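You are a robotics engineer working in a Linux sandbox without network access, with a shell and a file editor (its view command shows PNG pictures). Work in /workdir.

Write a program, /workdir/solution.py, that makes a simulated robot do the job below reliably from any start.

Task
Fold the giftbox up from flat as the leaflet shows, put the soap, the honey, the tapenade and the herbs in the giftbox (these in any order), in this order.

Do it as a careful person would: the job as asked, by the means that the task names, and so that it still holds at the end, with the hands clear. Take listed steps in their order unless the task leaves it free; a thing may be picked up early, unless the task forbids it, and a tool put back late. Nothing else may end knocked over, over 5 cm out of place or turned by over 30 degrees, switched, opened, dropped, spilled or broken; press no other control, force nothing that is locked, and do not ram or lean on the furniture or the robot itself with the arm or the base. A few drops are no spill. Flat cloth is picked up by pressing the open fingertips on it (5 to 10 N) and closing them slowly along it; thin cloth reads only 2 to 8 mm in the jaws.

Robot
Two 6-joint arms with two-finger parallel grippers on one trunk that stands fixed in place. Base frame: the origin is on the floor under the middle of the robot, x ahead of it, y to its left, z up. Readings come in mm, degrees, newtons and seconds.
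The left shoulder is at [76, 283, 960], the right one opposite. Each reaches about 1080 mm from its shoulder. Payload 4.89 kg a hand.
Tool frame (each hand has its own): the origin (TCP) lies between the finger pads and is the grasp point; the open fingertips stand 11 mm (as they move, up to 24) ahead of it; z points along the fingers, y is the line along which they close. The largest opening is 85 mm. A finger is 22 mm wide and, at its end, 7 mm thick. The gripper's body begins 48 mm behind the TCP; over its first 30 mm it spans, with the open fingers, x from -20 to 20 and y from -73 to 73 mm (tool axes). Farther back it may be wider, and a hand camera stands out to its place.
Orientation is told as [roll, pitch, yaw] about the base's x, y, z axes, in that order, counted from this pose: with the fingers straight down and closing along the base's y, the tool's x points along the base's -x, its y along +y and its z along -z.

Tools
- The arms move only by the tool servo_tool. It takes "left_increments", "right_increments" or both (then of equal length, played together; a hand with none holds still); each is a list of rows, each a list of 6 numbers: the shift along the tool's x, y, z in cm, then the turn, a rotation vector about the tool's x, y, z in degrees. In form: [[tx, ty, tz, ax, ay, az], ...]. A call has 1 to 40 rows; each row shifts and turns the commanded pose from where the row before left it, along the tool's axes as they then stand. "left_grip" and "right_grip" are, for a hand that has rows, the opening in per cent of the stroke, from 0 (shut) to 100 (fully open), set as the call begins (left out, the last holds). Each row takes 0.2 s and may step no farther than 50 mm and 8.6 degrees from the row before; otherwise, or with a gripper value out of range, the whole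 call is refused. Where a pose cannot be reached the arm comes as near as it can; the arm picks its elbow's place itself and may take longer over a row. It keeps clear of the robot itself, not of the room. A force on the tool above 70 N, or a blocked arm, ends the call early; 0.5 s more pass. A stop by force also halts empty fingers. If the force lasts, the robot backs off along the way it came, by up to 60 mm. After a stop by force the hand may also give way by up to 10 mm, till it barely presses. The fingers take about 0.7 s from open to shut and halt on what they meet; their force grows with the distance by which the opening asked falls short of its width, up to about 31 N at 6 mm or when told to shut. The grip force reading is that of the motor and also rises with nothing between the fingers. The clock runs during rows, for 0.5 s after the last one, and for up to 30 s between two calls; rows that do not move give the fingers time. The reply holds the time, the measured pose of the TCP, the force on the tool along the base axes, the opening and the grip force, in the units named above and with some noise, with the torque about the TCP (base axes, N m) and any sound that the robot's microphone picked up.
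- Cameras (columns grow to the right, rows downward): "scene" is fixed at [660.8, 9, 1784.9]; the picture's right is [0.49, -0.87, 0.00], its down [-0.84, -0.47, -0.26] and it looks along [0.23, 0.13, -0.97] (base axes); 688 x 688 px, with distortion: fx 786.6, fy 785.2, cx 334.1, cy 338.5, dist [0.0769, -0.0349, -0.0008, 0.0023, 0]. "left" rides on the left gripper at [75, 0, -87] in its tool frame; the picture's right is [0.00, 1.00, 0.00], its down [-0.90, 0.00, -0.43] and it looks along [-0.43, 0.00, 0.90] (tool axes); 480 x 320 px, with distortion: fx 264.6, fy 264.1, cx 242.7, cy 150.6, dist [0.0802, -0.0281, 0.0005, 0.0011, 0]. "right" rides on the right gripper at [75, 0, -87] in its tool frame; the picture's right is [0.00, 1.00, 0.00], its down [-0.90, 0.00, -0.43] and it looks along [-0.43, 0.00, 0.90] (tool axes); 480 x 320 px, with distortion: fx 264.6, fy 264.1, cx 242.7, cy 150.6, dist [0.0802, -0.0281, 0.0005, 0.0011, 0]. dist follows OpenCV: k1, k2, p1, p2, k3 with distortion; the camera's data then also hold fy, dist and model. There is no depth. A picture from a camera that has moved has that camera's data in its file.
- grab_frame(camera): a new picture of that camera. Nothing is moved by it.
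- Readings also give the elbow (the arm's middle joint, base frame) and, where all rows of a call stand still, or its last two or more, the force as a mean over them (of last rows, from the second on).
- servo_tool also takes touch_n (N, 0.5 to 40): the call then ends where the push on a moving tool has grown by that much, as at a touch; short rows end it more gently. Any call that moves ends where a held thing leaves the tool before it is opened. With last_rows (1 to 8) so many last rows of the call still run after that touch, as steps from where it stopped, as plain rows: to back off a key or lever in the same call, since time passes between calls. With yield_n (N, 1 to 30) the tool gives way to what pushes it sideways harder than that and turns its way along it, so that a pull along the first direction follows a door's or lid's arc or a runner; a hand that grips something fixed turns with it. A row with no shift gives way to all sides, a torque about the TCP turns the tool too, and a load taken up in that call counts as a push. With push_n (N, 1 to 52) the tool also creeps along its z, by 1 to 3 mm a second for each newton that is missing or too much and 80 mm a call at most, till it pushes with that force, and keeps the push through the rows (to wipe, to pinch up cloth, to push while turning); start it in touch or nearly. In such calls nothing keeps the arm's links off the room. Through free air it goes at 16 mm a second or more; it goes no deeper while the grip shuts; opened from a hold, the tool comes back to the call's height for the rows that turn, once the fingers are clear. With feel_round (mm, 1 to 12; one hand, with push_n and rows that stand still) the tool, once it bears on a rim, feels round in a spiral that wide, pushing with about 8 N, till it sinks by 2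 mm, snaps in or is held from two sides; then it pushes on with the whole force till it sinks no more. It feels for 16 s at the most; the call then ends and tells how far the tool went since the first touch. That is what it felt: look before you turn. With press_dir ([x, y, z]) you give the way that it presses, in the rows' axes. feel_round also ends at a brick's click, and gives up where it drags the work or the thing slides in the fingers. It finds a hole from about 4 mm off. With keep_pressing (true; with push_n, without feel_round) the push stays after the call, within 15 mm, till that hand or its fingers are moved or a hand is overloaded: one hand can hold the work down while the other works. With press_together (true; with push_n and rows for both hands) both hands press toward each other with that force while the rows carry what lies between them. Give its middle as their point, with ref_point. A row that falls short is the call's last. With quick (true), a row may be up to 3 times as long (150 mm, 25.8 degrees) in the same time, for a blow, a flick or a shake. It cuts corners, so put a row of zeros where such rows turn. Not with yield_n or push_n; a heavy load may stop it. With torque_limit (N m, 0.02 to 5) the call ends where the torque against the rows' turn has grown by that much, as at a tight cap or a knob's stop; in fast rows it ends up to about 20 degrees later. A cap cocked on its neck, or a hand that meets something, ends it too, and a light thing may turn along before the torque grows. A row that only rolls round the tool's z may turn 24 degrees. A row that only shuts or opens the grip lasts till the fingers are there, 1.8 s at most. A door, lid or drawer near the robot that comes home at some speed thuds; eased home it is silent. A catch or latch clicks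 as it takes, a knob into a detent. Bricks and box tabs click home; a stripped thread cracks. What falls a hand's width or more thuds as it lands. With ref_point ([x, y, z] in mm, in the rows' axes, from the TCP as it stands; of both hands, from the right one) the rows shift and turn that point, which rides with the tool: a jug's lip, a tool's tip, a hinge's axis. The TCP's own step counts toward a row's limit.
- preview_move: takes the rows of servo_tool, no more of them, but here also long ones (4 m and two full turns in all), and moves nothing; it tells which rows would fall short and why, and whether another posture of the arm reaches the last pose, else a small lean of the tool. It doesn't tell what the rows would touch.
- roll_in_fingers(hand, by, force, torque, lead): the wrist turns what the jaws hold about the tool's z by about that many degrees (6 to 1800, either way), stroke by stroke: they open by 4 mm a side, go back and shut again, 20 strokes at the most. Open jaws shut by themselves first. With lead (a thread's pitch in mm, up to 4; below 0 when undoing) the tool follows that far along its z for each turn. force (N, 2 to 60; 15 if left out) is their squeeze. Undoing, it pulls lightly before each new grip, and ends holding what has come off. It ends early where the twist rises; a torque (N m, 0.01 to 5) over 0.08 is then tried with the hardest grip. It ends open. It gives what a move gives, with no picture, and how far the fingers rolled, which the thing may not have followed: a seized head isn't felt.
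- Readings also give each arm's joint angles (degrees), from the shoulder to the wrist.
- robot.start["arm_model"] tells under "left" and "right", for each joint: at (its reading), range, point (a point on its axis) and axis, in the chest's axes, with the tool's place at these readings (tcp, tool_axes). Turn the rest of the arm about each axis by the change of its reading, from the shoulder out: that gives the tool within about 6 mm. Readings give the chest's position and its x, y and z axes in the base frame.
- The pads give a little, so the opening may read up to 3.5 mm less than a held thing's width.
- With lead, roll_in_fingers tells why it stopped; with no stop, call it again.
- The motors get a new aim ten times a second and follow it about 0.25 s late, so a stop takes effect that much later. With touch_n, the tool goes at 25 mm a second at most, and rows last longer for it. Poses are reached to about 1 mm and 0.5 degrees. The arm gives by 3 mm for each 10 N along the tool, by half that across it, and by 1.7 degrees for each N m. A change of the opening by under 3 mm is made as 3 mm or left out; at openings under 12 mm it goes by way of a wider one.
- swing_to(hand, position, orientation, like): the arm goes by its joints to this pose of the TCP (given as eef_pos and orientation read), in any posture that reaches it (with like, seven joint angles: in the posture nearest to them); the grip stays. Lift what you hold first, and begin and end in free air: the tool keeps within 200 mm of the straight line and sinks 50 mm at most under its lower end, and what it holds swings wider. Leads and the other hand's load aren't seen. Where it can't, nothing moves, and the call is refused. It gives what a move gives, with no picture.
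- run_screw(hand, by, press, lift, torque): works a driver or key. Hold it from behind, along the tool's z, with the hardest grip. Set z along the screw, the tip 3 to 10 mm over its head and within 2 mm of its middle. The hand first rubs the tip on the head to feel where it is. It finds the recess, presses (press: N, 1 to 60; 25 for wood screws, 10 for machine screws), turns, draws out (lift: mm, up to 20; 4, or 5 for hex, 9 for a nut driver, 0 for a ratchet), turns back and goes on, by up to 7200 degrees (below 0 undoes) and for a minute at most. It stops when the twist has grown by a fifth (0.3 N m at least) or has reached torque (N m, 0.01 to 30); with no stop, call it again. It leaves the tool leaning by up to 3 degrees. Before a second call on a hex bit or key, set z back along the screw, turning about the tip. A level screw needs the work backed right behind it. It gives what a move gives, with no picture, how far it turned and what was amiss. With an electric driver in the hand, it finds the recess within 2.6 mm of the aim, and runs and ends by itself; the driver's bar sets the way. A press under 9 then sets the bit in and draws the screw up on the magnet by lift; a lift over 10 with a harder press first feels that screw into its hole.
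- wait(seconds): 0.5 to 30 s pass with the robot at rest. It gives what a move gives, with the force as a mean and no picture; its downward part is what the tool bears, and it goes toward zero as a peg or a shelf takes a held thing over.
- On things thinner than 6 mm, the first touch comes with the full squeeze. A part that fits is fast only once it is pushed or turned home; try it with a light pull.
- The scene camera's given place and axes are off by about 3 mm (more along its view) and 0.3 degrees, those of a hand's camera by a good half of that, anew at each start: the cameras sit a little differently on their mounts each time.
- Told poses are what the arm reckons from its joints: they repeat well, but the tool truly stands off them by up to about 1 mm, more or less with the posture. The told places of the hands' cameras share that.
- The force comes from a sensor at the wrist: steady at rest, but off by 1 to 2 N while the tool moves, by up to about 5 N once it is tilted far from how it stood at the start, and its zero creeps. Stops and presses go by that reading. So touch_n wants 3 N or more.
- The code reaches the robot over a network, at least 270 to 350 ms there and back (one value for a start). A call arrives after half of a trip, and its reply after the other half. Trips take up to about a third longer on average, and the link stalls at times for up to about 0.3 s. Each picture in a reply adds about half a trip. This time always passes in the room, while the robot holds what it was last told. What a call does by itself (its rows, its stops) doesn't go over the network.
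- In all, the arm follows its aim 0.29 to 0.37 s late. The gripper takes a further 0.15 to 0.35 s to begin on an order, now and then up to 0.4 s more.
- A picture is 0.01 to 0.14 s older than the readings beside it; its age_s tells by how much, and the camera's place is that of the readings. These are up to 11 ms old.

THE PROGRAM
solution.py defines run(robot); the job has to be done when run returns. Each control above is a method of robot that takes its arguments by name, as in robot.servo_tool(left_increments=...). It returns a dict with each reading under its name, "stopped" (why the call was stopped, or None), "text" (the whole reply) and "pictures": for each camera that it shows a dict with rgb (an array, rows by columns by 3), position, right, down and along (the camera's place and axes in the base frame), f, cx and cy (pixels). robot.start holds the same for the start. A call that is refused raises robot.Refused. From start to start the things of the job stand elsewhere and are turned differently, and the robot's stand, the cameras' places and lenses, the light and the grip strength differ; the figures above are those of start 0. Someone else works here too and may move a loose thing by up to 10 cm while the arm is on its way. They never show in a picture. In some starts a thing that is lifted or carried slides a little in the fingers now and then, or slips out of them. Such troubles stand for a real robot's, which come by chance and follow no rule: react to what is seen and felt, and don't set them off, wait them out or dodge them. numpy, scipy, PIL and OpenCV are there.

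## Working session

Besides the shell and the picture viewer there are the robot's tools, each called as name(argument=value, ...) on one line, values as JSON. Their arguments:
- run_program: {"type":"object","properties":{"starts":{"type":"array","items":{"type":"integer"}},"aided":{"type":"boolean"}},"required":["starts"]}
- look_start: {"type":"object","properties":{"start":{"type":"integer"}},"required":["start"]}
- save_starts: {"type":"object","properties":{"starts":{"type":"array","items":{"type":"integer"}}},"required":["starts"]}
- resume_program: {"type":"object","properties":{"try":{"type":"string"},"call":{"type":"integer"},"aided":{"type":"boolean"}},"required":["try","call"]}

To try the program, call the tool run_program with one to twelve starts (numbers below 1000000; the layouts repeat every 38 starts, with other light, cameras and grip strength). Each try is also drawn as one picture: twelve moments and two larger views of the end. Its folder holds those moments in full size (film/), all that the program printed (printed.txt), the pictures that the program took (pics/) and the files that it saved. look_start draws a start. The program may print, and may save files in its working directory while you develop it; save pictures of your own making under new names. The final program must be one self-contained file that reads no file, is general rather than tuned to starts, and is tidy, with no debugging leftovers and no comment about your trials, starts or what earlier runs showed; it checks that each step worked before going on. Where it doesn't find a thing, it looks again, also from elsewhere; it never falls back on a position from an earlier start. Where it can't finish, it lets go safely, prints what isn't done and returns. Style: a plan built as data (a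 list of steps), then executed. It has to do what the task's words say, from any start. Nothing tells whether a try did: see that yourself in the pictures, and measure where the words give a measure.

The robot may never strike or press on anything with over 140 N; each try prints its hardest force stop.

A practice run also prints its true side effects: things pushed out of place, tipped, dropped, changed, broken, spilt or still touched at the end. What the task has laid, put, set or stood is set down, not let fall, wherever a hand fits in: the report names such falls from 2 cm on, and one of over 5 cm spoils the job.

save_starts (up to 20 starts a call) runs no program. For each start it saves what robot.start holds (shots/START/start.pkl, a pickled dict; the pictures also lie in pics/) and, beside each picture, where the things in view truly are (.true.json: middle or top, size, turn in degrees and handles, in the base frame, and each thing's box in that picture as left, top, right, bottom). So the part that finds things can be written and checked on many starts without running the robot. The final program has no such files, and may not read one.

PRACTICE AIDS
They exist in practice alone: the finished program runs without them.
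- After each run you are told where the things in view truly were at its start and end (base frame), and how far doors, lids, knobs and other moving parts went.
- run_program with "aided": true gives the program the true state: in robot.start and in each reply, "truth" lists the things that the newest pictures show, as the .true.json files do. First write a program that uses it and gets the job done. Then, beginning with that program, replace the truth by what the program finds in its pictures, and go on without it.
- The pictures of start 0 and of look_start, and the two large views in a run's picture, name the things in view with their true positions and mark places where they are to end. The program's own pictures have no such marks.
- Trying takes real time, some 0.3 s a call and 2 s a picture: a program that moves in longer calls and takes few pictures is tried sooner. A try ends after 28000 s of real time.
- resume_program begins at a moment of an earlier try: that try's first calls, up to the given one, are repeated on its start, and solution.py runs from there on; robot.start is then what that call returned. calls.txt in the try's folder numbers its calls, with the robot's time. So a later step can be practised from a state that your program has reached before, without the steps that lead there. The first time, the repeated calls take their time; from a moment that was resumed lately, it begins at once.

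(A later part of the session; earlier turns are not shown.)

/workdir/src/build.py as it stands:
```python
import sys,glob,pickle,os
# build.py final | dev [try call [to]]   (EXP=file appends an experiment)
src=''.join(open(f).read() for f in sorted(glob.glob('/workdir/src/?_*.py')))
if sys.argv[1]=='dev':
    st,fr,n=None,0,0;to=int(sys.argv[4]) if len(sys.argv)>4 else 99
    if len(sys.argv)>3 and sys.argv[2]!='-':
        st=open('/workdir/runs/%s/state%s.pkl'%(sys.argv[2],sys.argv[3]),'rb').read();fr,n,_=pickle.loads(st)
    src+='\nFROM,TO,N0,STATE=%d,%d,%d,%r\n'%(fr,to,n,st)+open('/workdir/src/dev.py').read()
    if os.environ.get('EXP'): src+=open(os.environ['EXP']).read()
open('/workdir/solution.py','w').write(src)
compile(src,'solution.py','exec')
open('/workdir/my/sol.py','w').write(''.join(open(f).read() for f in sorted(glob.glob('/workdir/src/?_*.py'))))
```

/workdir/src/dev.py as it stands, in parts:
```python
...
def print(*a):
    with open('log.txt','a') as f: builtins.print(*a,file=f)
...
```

View /workdir/my/m.png

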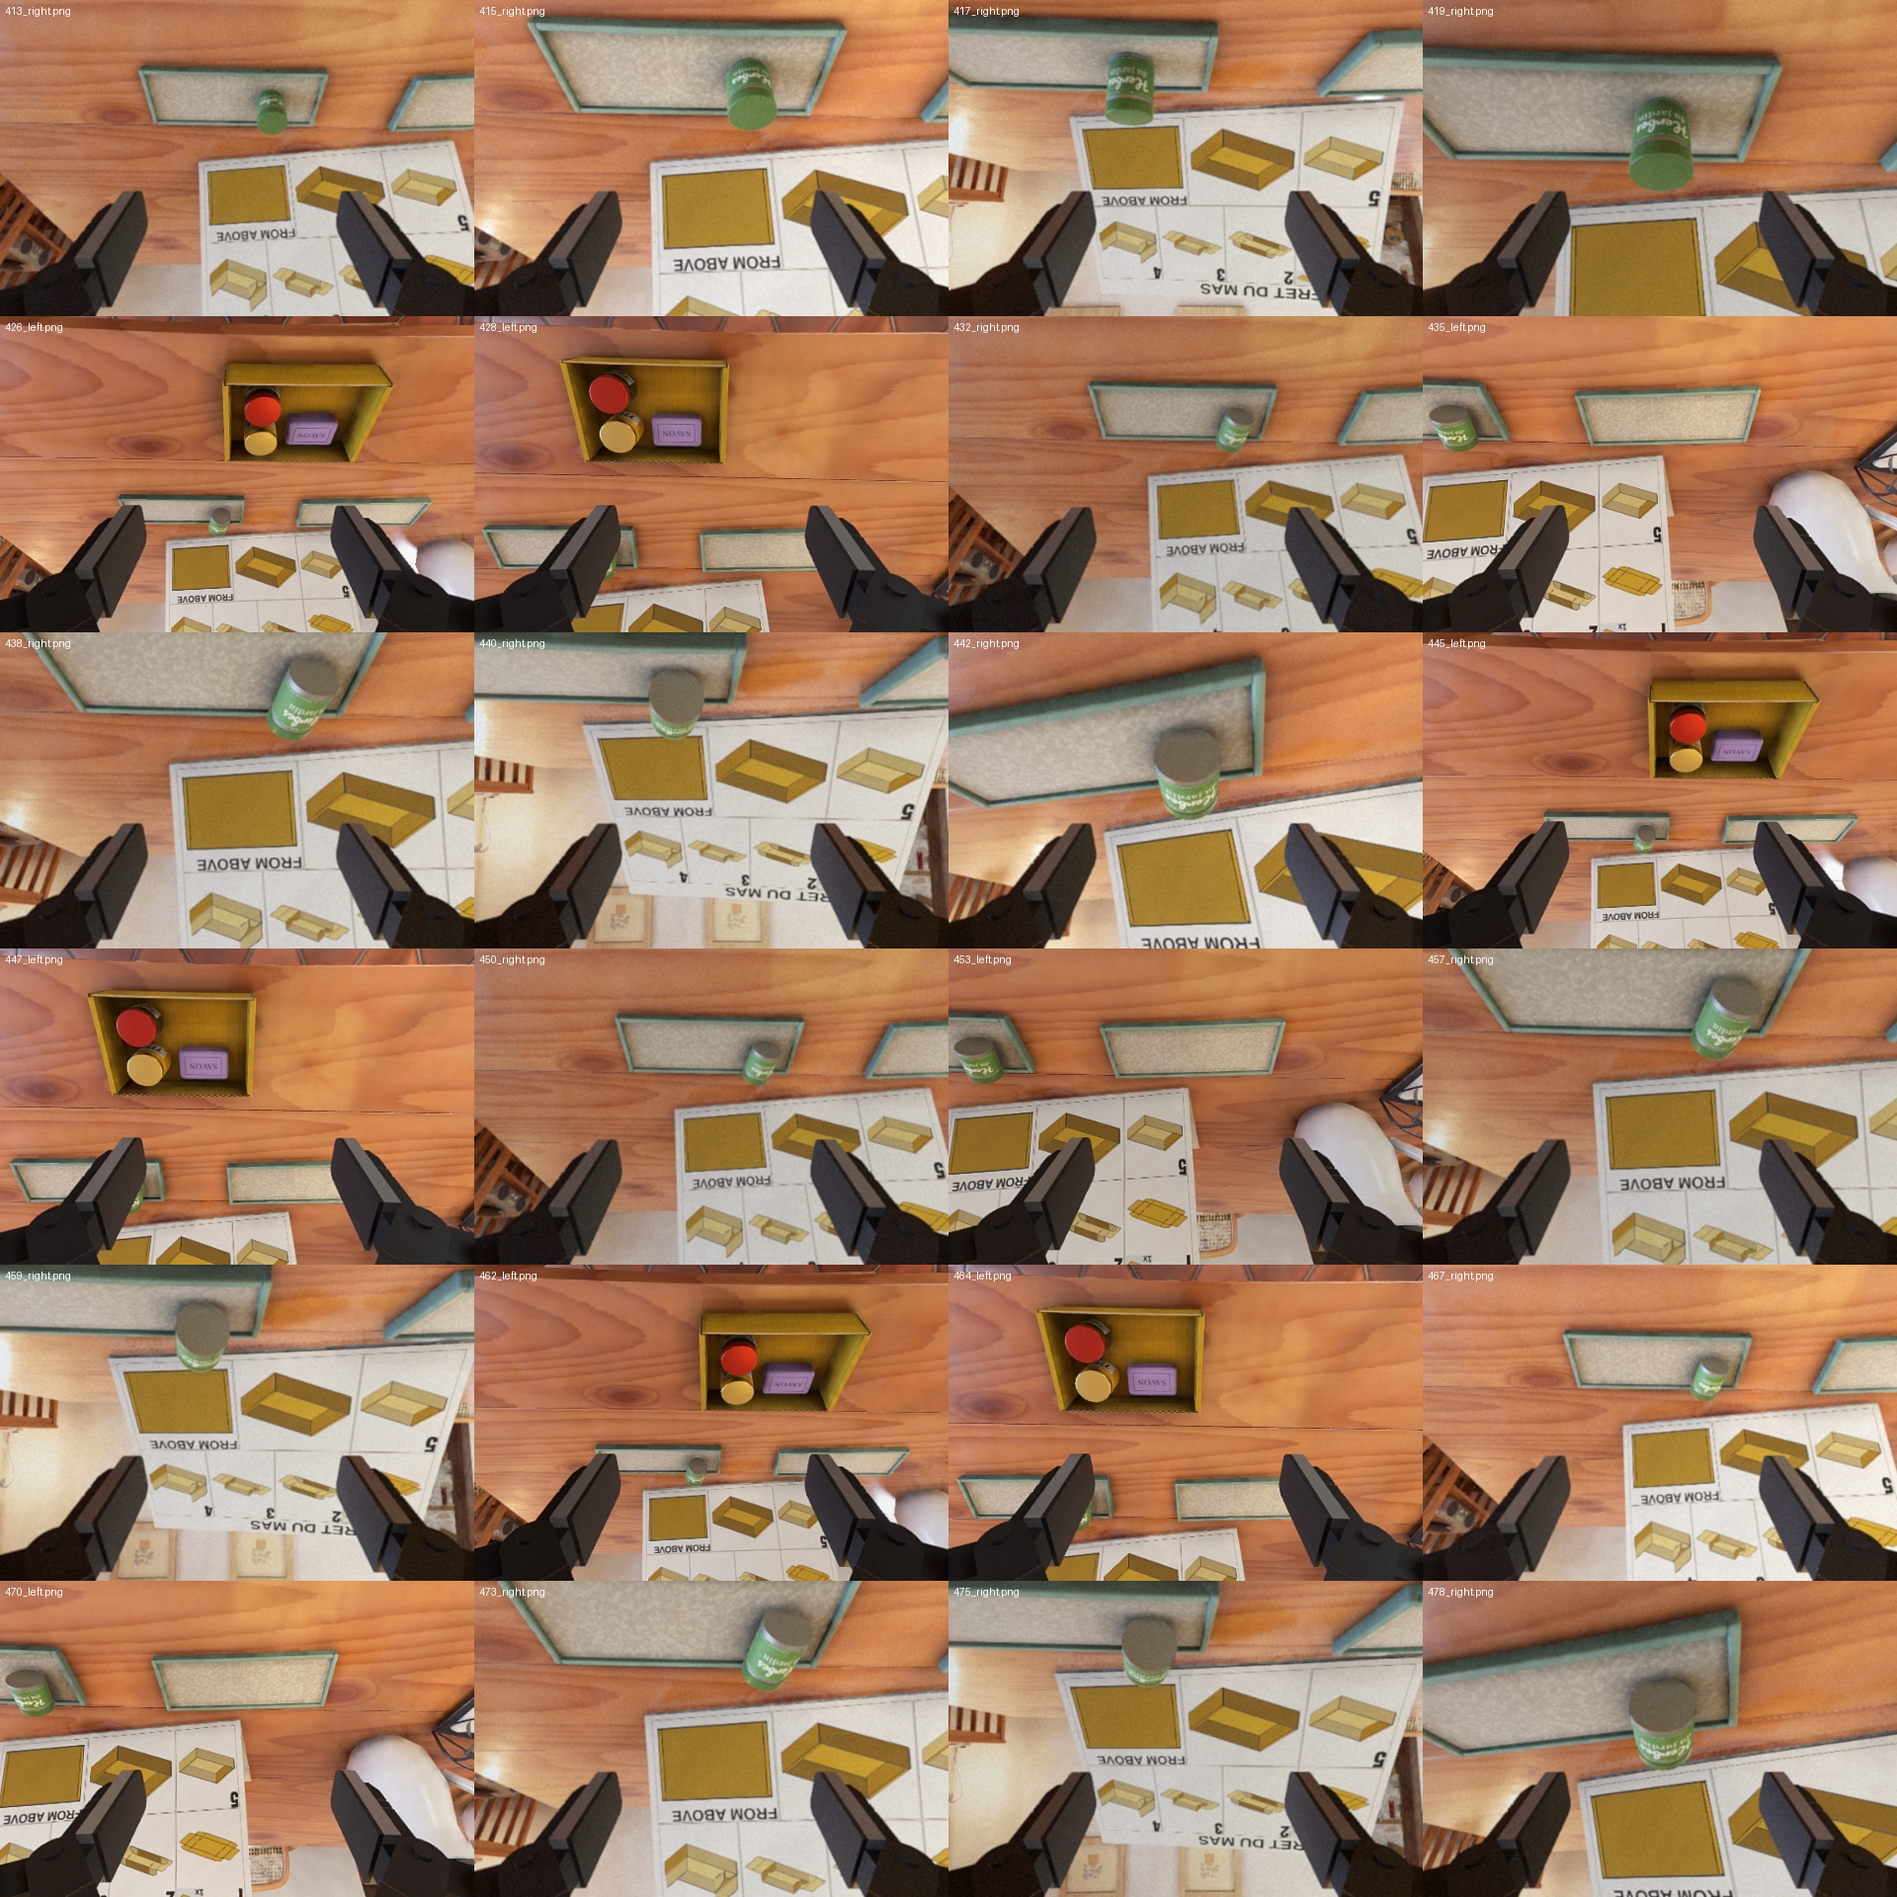

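```bash
cd /workdir && python3 - <<'E'
from PIL import Image,ImageDraw
import glob
R='runs/048_start1336/pics/'
fs=[f for f in sorted(glob.glob(R+'*.png')) if 175<=int(f.split('/')[-1][:3])<=290]
print([f.split('/')[-1] for f in fs])
W=Image.new('RGB',(480*4,320*((len(fs)+3)//4)))
for i,f in enumerate(fs):
    im=Image.open(f).convert('RGB');ImageDraw.Draw(im).text((5,5),f.split('/')[-1],fill='white');W.paste(im,(480*(i%4),320*(i//4)))
W.save('my/m.png');print(len(fs))
E
cd src && python3 build.py dev
```

```text
['175_left.png', '183_left.png', '192_right.png', '194_right.png', '203_left.png', '219_right.png', '221_right.png', '224_left.png', '226_left.png', '236_left.png', '252_right.png', '254_right.png', '258_left.png', '260_left.png', '270_left.png', '286_right.png', '288_right.png']
17
```

View /workdir/my/m.png

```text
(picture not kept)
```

```bash
cd /workdir/src && python3 build.py dev && tail -3 ../solution.py && ls ../runs | tail -3
```

```text
            for s in PLAN: s.action(j,*s.arguments)
        except Exception: pass
def run(robot): SPY.append(Spy(robot));_run(SPY[0])
048_start1257
048_start1296
048_start1336
```

run_program(starts=[1336,1179], aided=true)

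```text
start 1336: the program ran to its end; ended at 702 s after 323 calls; force stops 0; side effects: none; picture: runs/049_start1336/film.png
truly, at the start (base frame, mm): giftbox middle [817.0, 30.0, 766.0], turned -80.0 degrees; soap middle [999.0, 174.0, 786.0], turned -73.0 degrees; giftbox inside top [821.0, 31.0, 767.0], turned -80.0 degrees; honey middle [995.0, 284.0, 796.0], turned -88.0 degrees; tapenade middle [986.0, -192.0, 796.0], turned -91.0 degrees; herbs middle [988.0, -82.0, 798.0], turned -91.0 degrees; giftbox left front ear middle [717.0, 129.0, 766.0], turned to 0.0 degrees (shut 90.0, open 0.0); giftbox left inner wall middle [789.0, 189.0, 766.0], turned to 0.0 degrees (shut 90.0, open 0.0); giftbox left wall top middle [793.0, 166.0, 766.0], turned to 0.0 degrees (shut 90.0, open 0.0); giftbox right front ear middle [757.0, -97.0, 766.0], turned to 0.0 degrees (shut 90.0, open 0.0); giftbox left outer wall middle [798.0, 142.0, 766.0], turned to 0.0 degrees (shut 90.0, open 0.0); giftbox front wall middle [735.0, 16.0, 766.0], turned to 0.0 degrees (shut 90.0, open 0.0); giftbox right inner wall middle [845.0, -128.0, 766.0], turned to 0.0 degrees (shut 90.0, open 0.0); giftbox right wall top middle [841.0, -105.0, 766.0], turned to 0.0 degrees (shut 90.0, open 0.0); giftbox right outer wall middle [837.0, -81.0, 766.0], turned to 0.0 degrees (shut 90.0, open 0.0); giftbox left back ear middle [878.0, 158.0, 766.0], turned to 0.0 degrees (shut 90.0, open 0.0)
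truly, at the end (base frame, mm): giftbox middle [740.0, 49.0, 766.0], turned 89.0 degrees; soap middle [766.0, 78.0, 780.0], turned -91.0 degrees; giftbox inside top [736.0, 49.0, 767.0], turned 89.0 degrees; honey middle [765.0, 6.0, 790.0], turned -88.0 degrees; tapenade middle [713.0, 4.0, 790.0], turned -92.0 degrees; herbs middle [713.0, 86.0, 792.0], turned -92.0 degrees; giftbox left wall top middle [739.0, -39.0, 810.0], turned to 88.7 degrees (shut 90.0, open 0.0); giftbox right wall top middle [742.0, 138.0, 810.0], turned to 88.7 degrees (shut 90.0, open 0.0); giftbox left outer wall middle [739.0, -42.0, 788.0], turned to 89.4 degrees (shut 90.0, open 0.0); giftbox right outer wall middle [742.0, 140.0, 788.0], turned to 89.4 degrees (shut 90.0, open 0.0); giftbox left inner wall middle [739.0, -37.0, 788.0], turned to 90.3 degrees (shut 90.0, open 0.0); giftbox right inner wall middle [742.0, 135.0, 788.0], turned to 90.3 degrees (shut 90.0, open 0.0); giftbox back wall middle [680.0, 50.0, 788.0], turned to 90.1 degrees (shut 90.0, open 0.0)
truly, parts that move: giftbox left front ear turns from 90 (shut) to 0 (open) degrees: 0 at the start, -12.7 to 158.2 on the way, 89.5 at the end; giftbox left inner wall turns from 90 (shut) to 0 (open) degrees: 0 at the start, 0 to 106.2 on the way, 90.3 at the end; giftbox left wall top turns from 90 (shut) to 0 (open) degrees: 0 at the start, 0 to 103.4 on the way, 88.7 at the end; giftbox right front ear turns from 90 (shut) to 0 (open) degrees: 0 at the start, -12.7 to 156.5 on the way, 89.5 at the end; giftbox left outer wall turns from 90 (shut) to 0 (open) degrees: 0 at the start, 0 to 90.6 on the way, 89.4 at the end; giftbox front wall turns from 90 (shut) to 0 (open) degrees: 0 at the start, 0 to 143.9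 on the way, 89.4 at the end; giftbox right inner wall turns from 90 (shut) to 0 (open) degrees: 0 at the start, 0 to 107 on the way, 90.3 at the end; giftbox right wall top turns from 90 (shut) to 0 (open) degrees: 0 at the start, 0 to 103.7 on the way, 88.7 at the end

start 1179: the program ran to its end; ended at 740 s after 352 calls; force stops 0; side effects: none; picture: runs/049_start1179/film.png
truly, at the start (base frame, mm): giftbox middle [786.0, 229.0, 766.0], turned 122.0 degrees; soap middle [993.0, 262.0, 786.0], turned -77.0 degrees; giftbox inside top [783.0, 227.0, 767.0], turned 122.0 degrees; honey middle [996.0, 372.0, 796.0], turned -92.0 degrees; tapenade middle [986.0, -92.0, 796.0], turned -91.0 degrees; herbs middle [988.0, 18.0, 798.0], turned -91.0 degrees; giftbox right inner wall middle [700.0, 366.0, 766.0], turned to 0.0 degrees (shut 90.0, open 0.0); giftbox right wall top middle [713.0, 345.0, 766.0], turned to 0.0 degrees (shut 90.0, open 0.0); giftbox right outer wall middle [726.0, 325.0, 766.0], turned to 0.0 degrees (shut 90.0, open 0.0); giftbox right front ear middle [794.0, 370.0, 766.0], turned to 0.0 degrees (shut 90.0, open 0.0); giftbox right back ear middle [656.0, 283.0, 766.0], turned to 0.0 degrees (shut 90.0, open 0.0); giftbox front wall middle [856.0, 273.0, 766.0], turned to 0.0 degrees (shut 90.0, open 0.0); giftbox back wall middle [716.0, 185.0, 766.0], turned to -0.0 degrees (shut 90.0, open 0.0); giftbox left back ear middle [778.0, 89.0, 766.0], turned to 0.0 degrees (shut 90.0, open 0.0)
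truly, at the end (base frame, mm): giftbox middle [738.0, 48.0, 766.0], turned -90.0 degrees; soap middle [764.0, 75.0, 780.0], turned -91.0 degrees; giftbox inside top [742.0, 48.0, 767.0], turned -90.0 degrees; honey middle [764.0, 3.0, 790.0], turned -92.0 degrees; tapenade middle [710.0, 1.0, 790.0], turned -91.0 degrees; herbs middle [710.0, 85.0, 792.0], turned -92.0 degrees; giftbox right wall top middle [738.0, -41.0, 810.0], turned to 89.2 degrees (shut 90.0, open 0.0); giftbox left wall top middle [739.0, 136.0, 810.0], turned to 88.5 degrees (shut 90.0, open 0.0); giftbox right outer wall middle [738.0, -43.0, 788.0], turned to 89.4 degrees (shut 90.0, open 0.0); giftbox left outer wall middle [739.0, 139.0, 788.0], turned to 89.4 degrees (shut 90.0, open 0.0); giftbox right inner wall middle [738.0, -38.0, 788.0], turned to 89.9 degrees (shut 90.0, open 0.0); giftbox left inner wall middle [739.0, 133.0, 788.0], turned to 90.5 degrees (shut 90.0, open 0.0); giftbox front wall middle [677.0, 48.0, 788.0], turned to 90.2 degrees (shut 90.0, open 0.0)
truly, parts that move: giftbox right inner wall turns from 90 (shut) to 0 (open) degrees: 0 at the start, 0 to 105.9 on the way, 89.9 at the end; giftbox right wall top turns from 90 (shut) to 0 (open) degrees: 0 at the start, 0 to 103.6 on the way, 89.2 at the end; giftbox right outer wall turns from 90 (shut) to 0 (open) degrees: 0 at the start, 0 to 90.5 on the way, 89.4 at the end; giftbox right front ear turns from 90 (shut) to 0 (open) degrees: 0 at the start, -10.6 to 161.3 on the way, 89.5 at the end; giftbox right back ear turns from 90 (shut) to 0 (open) degrees: 0 at the start, -10.3 to 157.8 on the way, 89.5 at the end; giftbox front wall turns from 90 (shut) to 0 (open) degrees: 0 at the start, 0 to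 142.9 on the way, 90.2 at the end; giftbox back wall turns from 90 (shut) to 0 (open) degrees: -0 at the start, -0 to 142.8 on the way, 89.9 at the end; giftbox left back ear turns from 90 (shut) to 0 (open) degrees: 0 at the start, -10.3 to 154.6 on the way, 89.5 at the end
```

```bash
cd /workdir; for r in 049_start1336 049_start1179; do echo == $r; grep -c TROUBLE runs/$r/log.txt; awk '/^STEP 12/,/^STEP 16/' runs/$r/log.txt | cut -c1-170; done
```

```text
== 049_start1336
0
STEP 12 roll the left end wall over its ears call 158 t 357.7
 .159 r [677.2 -37.9 834.7] F [ 0.  -0.7  0. ] w 52.4 oF 0.4 
 .160 r [677.9 -39.  832.7] F [-0.3 -0.7  2.6] w 44.0 oF 0.2 
 .161 r [678.5 -36.8 829.1] F [-0.3 -0.3  3.5] w 34.0 oF -0.1 
 .162 r [678.5 -26.9 824. ] F [-0.2 -0.1  3. ] w 27.2 oF 0.0 
 .163 r [678.7 -26.1 818.5] F [-1.3 -0.4 10.6] w 24.4 oF 0.2 
 .164 r [678.9 -25.9 817.9] F [ 0.  -0.6 15.5] w 24.8 oF -0.1 
 .165 l [734.3 190.2 992.4] F [ 0.1  0.2 -0.5] w 85.2 oF 11.7 
  PIN q0.99 [680.1  51.6 765.2] -0.5 w-1=92 w+1=92 o+1=42 o-1=41 ERR [1.1 0.6 0.2] 0.5
 .167 l [680.9 246.1 803.1] F [ 0.4 -1.3 -0.6] w 40.4 oF 10.9  BW=92 FW=92
 .168 l [680.5 169.8 868.6] F [0.3 0.4 0.4] w 40.4 oF 10.6  ROW=87
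 .169 l [679.8 135.6 833.9] F [1.1 0.2 2.1] w 40.4 oF 10.7  ROW=90 RWT=79
 .170 l [680.1 135.6 823.2] F [0.2 0.2 2.6] w 40.4 oF 10.7  ROW=90 RWT=101
 .171 l [680.5 130.9 819.4] F [ 0.3 -0.5  2.4] w 29.6 oF 10.5  ROW=90 RWT=104
 .172 l [680.1 134.3 801.9] F [ 0.2 -0.8  1.7] w 21.6 oF 10.5  RIW=56 ROW=90 RWT=103
 .173 l [680.2 133.2 799.5] F [-0.1 -8.  10.7] w 18.8 oF 10.3  RIW=57 ROW=90 RWT=103
 .174 l [680.1 135.1 799.5] F [-0.2 -7.2 10.3] w 15.6 oF 10.2  RIW=72 ROW=89 RWT=92
 .175 l [680.3 139.2 799.2] F [ 2.3 -1.4 14.1] w 6.4 oF 10.1  RIW=107 ROW=90 RWT=74
 .176 l [679.4 139.2 799.4] F [ 0.1 -0.4  0.3] w 80.4 oF 10.4  RIW=102 ROW=90 RWT=77
 .177 l [580.4 399.6 996.9] F [0.4 0.3 0.1] w 80.4 oF 10.8 
 .178 r [678.8 -28.3 940.1] F [ 0.  -0.8 -0.3] w 22.8 oF 0.3 
 .179 r [ 605.8  124.7 1030.2] F [ 0.7 -0.1 -0.8] w 85.2 oF 0.3 
 .181 r [ 700.4  -24.6 1036.9] F [ 0.1 -0.2  0.2] w 85.2 oF -0.1 
  SURVEYr q1.00 [678.1  51.4 765.2] -0.0 w-1=88 w+1=88 o+1=90 o-1=39 ERR [0.1 1.4 0.2] -0.0 BW=85 FW=86 LBE=84 LFE=84 LOW=39 RBE=90 RFE=90 RIW=97 ROW=89 RWT=82
STEP 13 press the left tabs home call 182 t 413.4
 .183 r [676.1 142.5 847.3] F [-0.3 -0.1  0.5] w 0.0 oF 0.1 
 .184 r [675.8 142.6 834.6] F [ 0.2 -0.8  1.7] w 0.0 oF -0.2 touch
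  TEXT 184 ['heard: click, click']
 .185 r [678.3 139.  902.2] F [ 0.3  0.1 -0.3] w 0.0 oF -0.1 
STEP 14 roll the right end wall over its ears call 185 t 421.1
 .186 r [ 581.9 -301.2  996. ] F [ 0.1  0.  -0.1] w 0.0 oF 0.0 
 .187 l [678.2  87.1 849.7] F [ 0.5 -1.5  0. ] w 0.0 oF -0.1 
 .188 l [678.1  87.2 797.6] F [ 0.9 -1.5  0.1] w 0.0 oF 0.0 
 .189 l [678.1  87.  793.4] F [ 0.7 -1.3  0.4] w 0.0 oF 0.1 touch
 .190 l [678.   87.  792.9] F [-1.  -0.2 19.3] w 0.0 oF -0.2 
 .191 r [732.  -87.8 993.5] F [-0.2 -0.3  0.8] w 85.2 oF 19.3 
  PIN q0.84 [677.9  50.9 765.2] -0.1 w-1=88 w+1=88 o+1=90 o-1=39 ERR [-0.1  0.9  0.2] -0.1
 .193 r [ 676.7 -141.   803. ] F [-2.4  0.  -0.5] w 40.4 oF 20.3  BW=87 FW=87 RIW=90 ROW=89 RWT=89
 .194 r [677.  -67.7 870.2] F [ 0.3 -0.5  0.3] w 40.4 oF 20.4  BW=87 FW=87 LOW=89 RIW=90 ROW=89 RWT=89
 .195 r [677.2 -33.6 834.2] F [ 0.5 -0.1  1.1] w 40.4 oF 20.1  LOW=90 LWT=78 RIW=90 ROW=89 RWT=89
 .196 r [678.1 -32.2 824. ] F [1.1 0.2 1.6] w 40.4 oF 20.2  LOW=90 LWT=96 RIW=90 ROW=89 RWT=89
 .197 r [677.7 -27.8 819.7] F [ 1.5 -0.2  1.5] w 29.6 oF 20.4  LOW=90 LWT=102 RIW=90 ROW=89 RWT=89
 .198 r [677.7 -32.8 801.9] F [0.8 0.8 1.2] w 20.0 oF 20.7  LIW=54 LOW=91 LWT=103 RIW=90 ROW=89 RWT=89
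 .199 r [678.5 -33.1 794.1] F [-0.1  0.6  0.8] w 18.4 oF 2.5 stopped in row 5 (right hand): the held thing left the tool LIW=75 LOW=89 LWT=88 RIW=90 ROW=89 RWT=89
 .200 l [678.1  87.  792.9] F [-1.1 -0.5 22.3] w 0.0 oF 0.0  LIW=74 LOW=89 LWT=88 RIW=90 ROW=89 RWT=89
 .201 r [677.8 -33.7 795.2] F [0.3 1.2 0.1] w 18.4 oF 22.4  LIW=74 LOW=89 LWT=89 RIW=90 ROW=89 RWT=89
 .202 r [678.2 -35.6 795.1] F [-1.4 -0.2  2. ] w 13.6 oF 22.2  LIW=89 LOW=89 LWT=81 RIW=90 ROW=89 RWT=89
 .203 r [678.1 -38.6 795.3] F [-1.  -1.7  2. ] w 6.4 oF 21.7  LIW=106 LOW=90 LWT=74 RIW=90 ROW=89 RWT=89
 .204 r [677.8 -38.5 795.4] F [0.6 0.3 0.2] w 80.4 oF 22.6  LIW=97 LOW=89 LWT=82 RIW=90 ROW=89 RWT=89
 .205 r [ 580.6 -298.1  999.5] F [ 0.1  0.  -0.2] w 80.4 oF 20.8 
 .206 l [676.6  86.9 913.7] F [ 0.6 -1.4 -0.9] w 0.0 oF -0.1 
 .207 l [ 604.5  -23.7 1028.4] F [0.3 0.4 0. ] w 84.8 oF -0.2 
 .209 l [ 699.   126.3 1038.1] F [-0.1  0.1  0.4] w 84.8 oF 0.1 
  SURVEYl q1.00 [677.4  49.9 765.2] -0.1 w-1=88 w+1=88 o+1=90 o-1=90 ERR [ 0.4 -1.1  0.2] -0.1 BW=87 FW=87 LBE=90 LFE=90 LIW=97 LOW=89 LWT=82 RBE=90 RFE=90 RIW=90 ROW=89 
STEP 15 press the right tabs home call 210 t 481.5
 .211 l [676.6 -39.2 844.4] F [0.  0.  0.1] w 0.0 oF 0.1 
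 .212 l [676.7 -39.1 835.4] F [0.2 0.  1.5] w 0.0 oF 0.2 touch
  TEXT 212 ['heard: click, click']
 .213 l [677.  -38.  902.9] F [-0.1  0.2 -0.3] w 0.0 oF 0.3 
STEP 16 slide the giftbox back from the edge call 213 t 488.9
== 049_start1179
0
STEP 12 roll the left end wall over its ears call 172 t 371.3
 .173 r [673.8 -42.9 835.2] F [-0.2 -0.3  0.8] w 52.4 oF 0.2 
 .174 r [674.1 -42.9 833.4] F [-0.1 -0.6  4.5] w 43.9 oF -0.1 
 .175 r [673.6 -39.3 828.7] F [ 0.2 -0.7  3.9] w 34.0 oF 0.1 
 .176 r [673.1 -30.4 823.1] F [ 0.  -0.2  4.2] w 24.1 oF 0.2 
 .177 r [674.2 -28.9 818.1] F [ 0.1  0.  12. ] w 25.8 oF 0.2 
 .178 r [674.2 -29.  817.7] F [ 0.3 -0.6 16.1] w 26.9 oF 0.2 
 .179 l [731.9 186.4 993.5] F [-0.6  0.1  0.1] w 85.3 oF 12.9 
  PIN q0.99 [676.4  52.3 765.4] -1.0 w-1=91 w+1=95 o+1=42 o-1=40 ERR [-0.6  4.3  0.4] 0.0
 .181 l [678.7 244.5 803.7] F [ 1.2  1.  -0.3] w 40.1 oF 12.9  BW=92 FW=92
 .182 l [677.9 167.5 869.3] F [-0.1  0.4  0.2] w 40.1 oF 12.8  LOW=87
 .183 l [677.  133.6 833.9] F [ 1.  -0.1  2.2] w 40.5 oF 12.6  LOW=90 LWT=78
 .184 l [677.6 133.  824.1] F [ 1.  -0.4  1.5] w 40.5 oF 12.8  LOW=90 LWT=98
 .185 l [677.3 128.3 819.8] F [0.  0.1 2.4] w 29.6 oF 12.5  LOW=90 LWT=104
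 .186 l [677.3 132.8 801.9] F [-0.3 -1.2  2.3] w 21.8 oF 12.4  LIW=56 LOW=90 LWT=103
 .187 l [677.2 131.1 798.9] F [-0.9 -6.6 10.4] w 19.7 oF 12.6  LIW=56 LOW=90 LWT=103
 .188 l [677.6 132.6 798.8] F [-1.  -7.6  8.6] w 17.7 oF 12.3  LIW=63 LOW=89 LWT=99
 .189 l [677.7 134.5 798.8] F [-1.1 -8.2 11. ] w 14.3 oF 12.0  LIW=81 LOW=89 LWT=87
 .190 l [677.  127.9 818.5] F [-0.1 -0.4  0.3] w 29.2 oF 12.5  LOW=88 LWT=83
 .191 l [677.2 133.5 802.5] F [ 0.5 -0.9  1.2] w 21.1 oF 12.4  LIW=72 LOW=88 LWT=88
 .192 l [677.6 133.2 795. ] F [-0.2 -1.1  0.8] w 18.4 oF 12.7  LIW=75 LOW=89 LWT=90
 .193 l [677.1 135.1 795. ] F [-0.8 -4.3  0.2] w 14.3 oF 11.8  LIW=85 LOW=89 LWT=84
 .194 l [677.6 138.5 795. ] F [0.  2.  2.5] w 6.5 oF 12.4  LIW=106 LOW=90 LWT=74
 .195 l [677.2 137.5 794. ] F [-0.3  0.  -0.1] w 79.9 oF 12.2  LIW=101 LOW=90 LWT=78
 .196 l [580.8 401.8 999.4] F [-0.4 -0.4 -0.2] w 79.9 oF 12.2 
 .197 r [674.  -29.4 940. ] F [ 0.  -0.3  1.1] w 23.1 oF 0.2 
 .198 r [ 601.1  124.6 1027.8] F [ 0.9 -1.5  0.4] w 85.3 oF 0.2 
 .200 r [ 696.8  -27.  1038.5] F [ 0.  -0.2  0.5] w 85.3 oF 0.6 
  SURVEYr q0.99 [674.1  52.  765.4] -0.7 w-1=88 w+1=88 o+1=90 o-1=39 ERR [-2.9  2.   0.4] 0.3 BW=91 FW=84 LBE=90 LFE=90 LIW=97 LOW=89 LWT=82 RBE=88 RFE=86 ROW=39
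STEP 13 press the left tabs home call 201 t 434.6
 .202 r [674.9 140.  845.3] F [0.4 0.1 0.1] w 0.0 oF 0.2 
 .203 r [674.7 139.3 834.8] F [-0.2 -0.2  1.5] w 0.0 oF 0.4 touch
 .204 r [674.8 140.4 834.7] F [-0.7 -1.6  5.7] w 0.0 oF 0.3 
 .205 r [674.7 139.9 834.6] F [ 0.3 -1.8  9.4] w 0.0 oF 0.2 
  TEXT 205 ['heard: click, click']
 .206 r [675.  140.6 903.6] F [-0.3 -0.2  0.2] w 0.0 oF 0.3 
STEP 14 roll the right end wall over its ears call 206 t 444.6
 .207 r [ 579.9 -300.  1002.7] F [-0.3  0.   0. ] w 0.0 oF -0.2 
 .208 l [672.6  85.7 851.7] F [ 0.8  0.4 -0.7] w 0.0 oF 0.7 
 .209 l [673.4  86.1 798.5] F [ 1.2  0.5 -0.3] w 0.0 oF 0.7 
 .210 l [673.3  86.2 793.3] F [1.1 0.1 0.6] w 0.0 oF 0.4 touch
 .211 l [673.5  86.4 792.8] F [-2.   0.7 18.7] w 0.0 oF 0.7 
 .212 r [724.8 -87.3 992.6] F [-0.1  0.   0. ] w 84.7 oF 18.8 
  PIN q0.84 [674.3  52.4 765.4] -0.7 w-1=88 w+1=88 o+1=90 o-1=39 ERR [-1.7  2.4  0.4] 0.3
 .214 r [ 671.4 -144.5  803.9] F [2.3 0.1 0.3] w 40.8 oF 18.8  BW=90 FW=87 LIW=90 LOW=89 LWT=88
 .215 r [672.5 -66.7 867.8] F [ 0.3 -1.   0.7] w 40.5 oF 18.8  BW=90 FW=87 LIW=90 LOW=89 LWT=88 ROW=90
 .216 r [672.7 -33.1 833.1] F [-0.9 -0.1  2.6] w 40.8 oF 18.2  LIW=90 LOW=89 LWT=88 ROW=90 RWT=80
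 .217 r [672.4 -32.5 824.1] F [-0.1  0.1  1.8] w 40.8 oF 18.7  LIW=90 LOW=89 LWT=88 ROW=90 RWT=98
 .218 r [673.4 -27.7 819.9] F [ 0.2 -0.5  3.3] w 28.9 oF 18.7  LIW=90 LOW=89 LWT=88 ROW=90 RWT=102
 .219 r [673.1 -31.6 807.8] F [-0.5  1.2  2.8] w 21.1 oF 2.2 stopped in row 5 (right hand): the held thing left the tool LIW=90 LOW=89 LWT=88 RIW=46 ROW=90 RWT=104
 .220 l [673.7  86.4 792.8] F [-1.2  0.3 20.4] w 0.0 oF 1.7  LIW=90 LOW=89 LWT=88 RIW=45 ROW=90 RWT=103
 .221 r [673.1 -32.2 802.8] F [-0.7  0.9  1.1] w 21.1 oF 20.5  LIW=90 LOW=89 LWT=88 RIW=51 ROW=90 RWT=104
 .222 r [672.8 -31.8 798.1] F [-0.3  3.1  6.9] w 19.7 oF 20.2  LIW=90 LOW=89 LWT=88 RIW=55 ROW=90 RWT=104
 .223 r [672.8 -33.4 798.3] F [0.1 2.4 8.4] w 17.3 oF 20.1  LIW=90 LOW=89 LWT=88 RIW=67 ROW=89 RWT=96
 .224 r [672.7 -34.9 798.5] F [-1.2  4.7 10. ] w 15.0 oF 20.0  LIW=90 LOW=89 LWT=88 RIW=80 ROW=89 RWT=87
 .225 r [672.6 -27.7 819.4] F [ 0.  -0.7  0.7] w 29.6 oF 20.2  LIW=90 LOW=89 LWT=88 RIW=51 ROW=88 RWT=73
 .226 r [672.8 -32.5 801.9] F [0.1 1.2 0.8] w 19.7 oF 20.3  LIW=90 LOW=89 LWT=88 RIW=64 ROW=89 RWT=94
 .227 r [673.7 -33.1 798.4] F [ 0.6 -0.9  1.5] w 17.3 oF 2.8 stopped in row 5 (right hand): the held thing left the tool LIW=90 LOW=89 LWT=88 RIW=68 ROW=89 RWT=95
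 .228 l [673.7  86.6 792.6] F [-1.6 -0.1 22.8] w 0.0 oF -0.8  LIW=90 LOW=89 LWT=88 RIW=69 ROW=89 RWT=94
 .229 r [673.7 -33.2 798.4] F [ 1.1 -1.4  5.6] w 17.3 oF 22.7  LIW=90 LOW=89 LWT=88 RIW=69 ROW=89 RWT=94
 .230 r [673.6 -34.  797.9] F [1.6 1.3 5. ] w 15.6 oF 22.6  LIW=90 LOW=89 LWT=88 RIW=78 ROW=89 RWT=88
 .231 r [673.8 -37.8 798. ] F [-0.7 -5.3  8.3] w 6.5 oF 22.1  LIW=90 LOW=89 LWT=88 RIW=106 ROW=90 RWT=74
 .232 r [673.8 -38.1 797.9] F [0.4 0.3 0.3] w 79.9 oF 22.5  LIW=90 LOW=89 LWT=88 RIW=95 ROW=89 RWT=84
 .233 r [ 579.1 -298.1  998.3] F [-0.4  0.1 -0.3] w 79.9 oF 22.2 
 .234 l [672.5  85.9 913.1] F [ 1.1  0.3 -0.8] w 0.0 oF -0.2 
 .235 l [ 600.   -23.5 1029.1] F [-0.1 -0.5  0.2] w 84.7 oF -0.4 
 .237 l [ 694.7  127.8 1037.9] F [-0.3 -1.2  0. ] w 84.7 oF -0.4 
  SURVEYl q1.00 [674.8  50.7 765.4] -1.2 w-1=88 w+1=88 o+1=90 o-1=90 ERR [-1.2 -0.3  0.4] -0.2 BW=90 FW=87 LBE=90 LFE=90 LIW=90 LOW=89 LWT=88 RBE=90 RFE=90 RIW=94 ROW=89 
STEP 15 press the right tabs home call 238 t 513.1
 .239 l [672.8 -38.3 845.3] F [-0.6 -0.7  0.2] w 0.0 oF 0.7 
 .240 l [672.8 -37.9 835.4] F [ 0.2 -0.7  1. ] w 0.0 oF 0.6 touch
  TEXT 240 ['heard: click, click']
 .241 l [673.5 -37.6 903.4] F [ 0.3 -0.8 -0.4] w 0.0 oF 0.6 
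STEP 16 slide the giftbox back from the edge call 241 t 520.1
```

```bash
cd /workdir && awk '$1>=158 && $1<=262 {printf "%s:%.1f%s ", $1, $2-p, ($4=="grab_frame"?"G\n":"")} {p=$2}' runs/048_start1336/calls.txt; echo; echo; awk '$1>=168 && $1<=275 {printf "%s:%.1f%s ", $1, $2-p, ($4=="grab_frame"?"G\n":"")} {p=$2}' runs/048_start1179/calls.txt; echo; echo;  awk '$1>=158 && $1<=213 {printf "%s:%.1f%s ", $1, $2-p, ($4=="grab_frame"?"G\n":"")} {p=$2}' runs/049_start1336/calls.txt; echo; ls runs/048_start1336; cat runs/048_start1336/pics/219_right.json | head -c 600
```

```text
158:0.4G
 159:5.1 160:1.8 161:1.7 162:3.0 163:2.1 164:1.6 165:3.2 166:0.3G
 167:3.4 168:4.2 169:3.7 170:1.9 171:1.7 172:2.6 173:1.9 174:1.5 175:2.3 176:3.5 177:3.8 178:1.5 179:3.5 180:0.4G
 181:2.0 182:0.4G
 183:3.9 184:4.0 185:0.3G
 186:2.9 187:0.3G
 188:3.0 189:3.9 190:1.7 191:1.7 192:2.4 193:2.1 194:1.5 195:3.2 196:0.3G
 197:4.8 198:2.6 199:1.7 200:1.7 201:1.7 202:1.8 203:2.5 204:1.9 205:1.5 206:1.6 207:3.5 208:3.8 209:1.5 210:3.6 211:0.3G
 212:2.0 213:0.4G
 214:3.7 215:4.0 216:0.3G
 217:2.1 218:0.3G
 219:2.9 220:4.0 221:1.7 222:1.7 223:2.4 224:2.1 225:1.5 226:2.3 227:0.4G
 228:5.0 229:2.5 230:1.9 231:1.7 232:1.7 233:1.8 234:2.5 235:1.9 236:1.5 237:1.6 238:3.3 239:3.8 240:2.1 241:3.5 242:0.4G
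 243:2.0 244:0.4G
 245:3.5 246:2.5 247:1.5 248:1.5 249:1.3 250:3.4 251:4.6 252:3.1 253:1.8 254:1.6 255:2.3 256:0.4G
 257:3.3 258:3.4 259:3.3 260:2.3 261:1.7 262:2.6 

168:1.5 169:3.7 170:0.3G
 171:2.1 172:0.3G
 173:5.2 174:1.7 175:1.7 176:2.9 177:2.1 178:1.7 179:2.2 180:0.3G
 181:3.4 182:3.4 183:3.7 184:1.9 185:1.7 186:2.5 187:1.9 188:1.5 189:1.5 190:2.6 191:2.5 192:1.9 193:1.5 194:1.5 195:3.1 196:2.9 197:1.4 198:3.5 199:0.3G
 200:2.2 201:0.3G
 202:3.9 203:2.4 204:1.5 205:1.5 206:2.1 207:3.5 208:4.5 209:3.1 210:1.8 211:1.5 212:2.3 213:0.3G
 214:4.2 215:3.3 216:3.3 217:2.3 218:1.7 219:2.1 220:1.2 221:1.7 222:2.5 223:2.1 224:1.5 225:2.7 226:2.1 227:1.3 228:1.7 229:2.1 230:1.3 231:1.6 232:1.5 233:1.5 234:4.4 235:2.9 236:1.5 237:3.7 238:0.3G
 239:2.1 240:0.3G
 241:3.8 242:3.1 243:0.3G
 244:2.0 245:0.3G
 246:4.0 247:3.1 248:1.8 249:1.5 250:3.1 251:0.3G
 252:5.6 253:2.5 254:2.0 255:1.6 256:1.7 257:1.7 258:2.5 259:1.9 260:1.5 261:1.6 262:3.5 263:2.8 264:1.5 265:3.7 266:0.3G
 267:2.1 268:0.3G
 269:3.2 270:2.4 271:1.2 272:3.3 273:3.7 274:2.7 275:2.7 

158:0.3G
 159:4.9 160:1.7 161:1.7 162:2.3 163:2.2 164:1.5 165:2.5 166:0.3G
 167:4.2 168:3.3 169:4.0 170:1.9 171:1.7 172:2.6 173:1.9 174:1.5 175:2.2 176:3.8 177:3.8 178:1.5 179:3.5 180:0.3G
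 181:2.1 182:0.4G
 183:3.4 184:2.6 185:1.3 186:3.3 187:4.6 188:3.1 189:1.9 190:1.5 191:3.2 192:0.3G
 193:4.2 194:3.4 195:3.9 196:1.9 197:1.7 198:2.6 199:2.9 200:1.4 201:1.5 202:1.5 203:2.1 204:4.0 205:3.8 206:1.5 207:3.7 208:0.3G
 209:2.1 210:0.3G
 211:3.3 212:2.4 213:1.4 
calls.txt
film
film.png
pics
printed.txt
solution.py
{"position": [510.7, 122.9, 1096.5], "right": [-0.0056, 1.0, 0.0026], "down": [0.7712, 0.0027, 0.6366], "along": [0.6366, 0.0055, -0.7712], "f": 264.6, "cx": 242.7, "cy": 150.6, "fy": 264.1, "dist": [0.0802, -0.0281, 0.0005, 0.0011, 0], "model": "radial", "age_s": 0.037}
```

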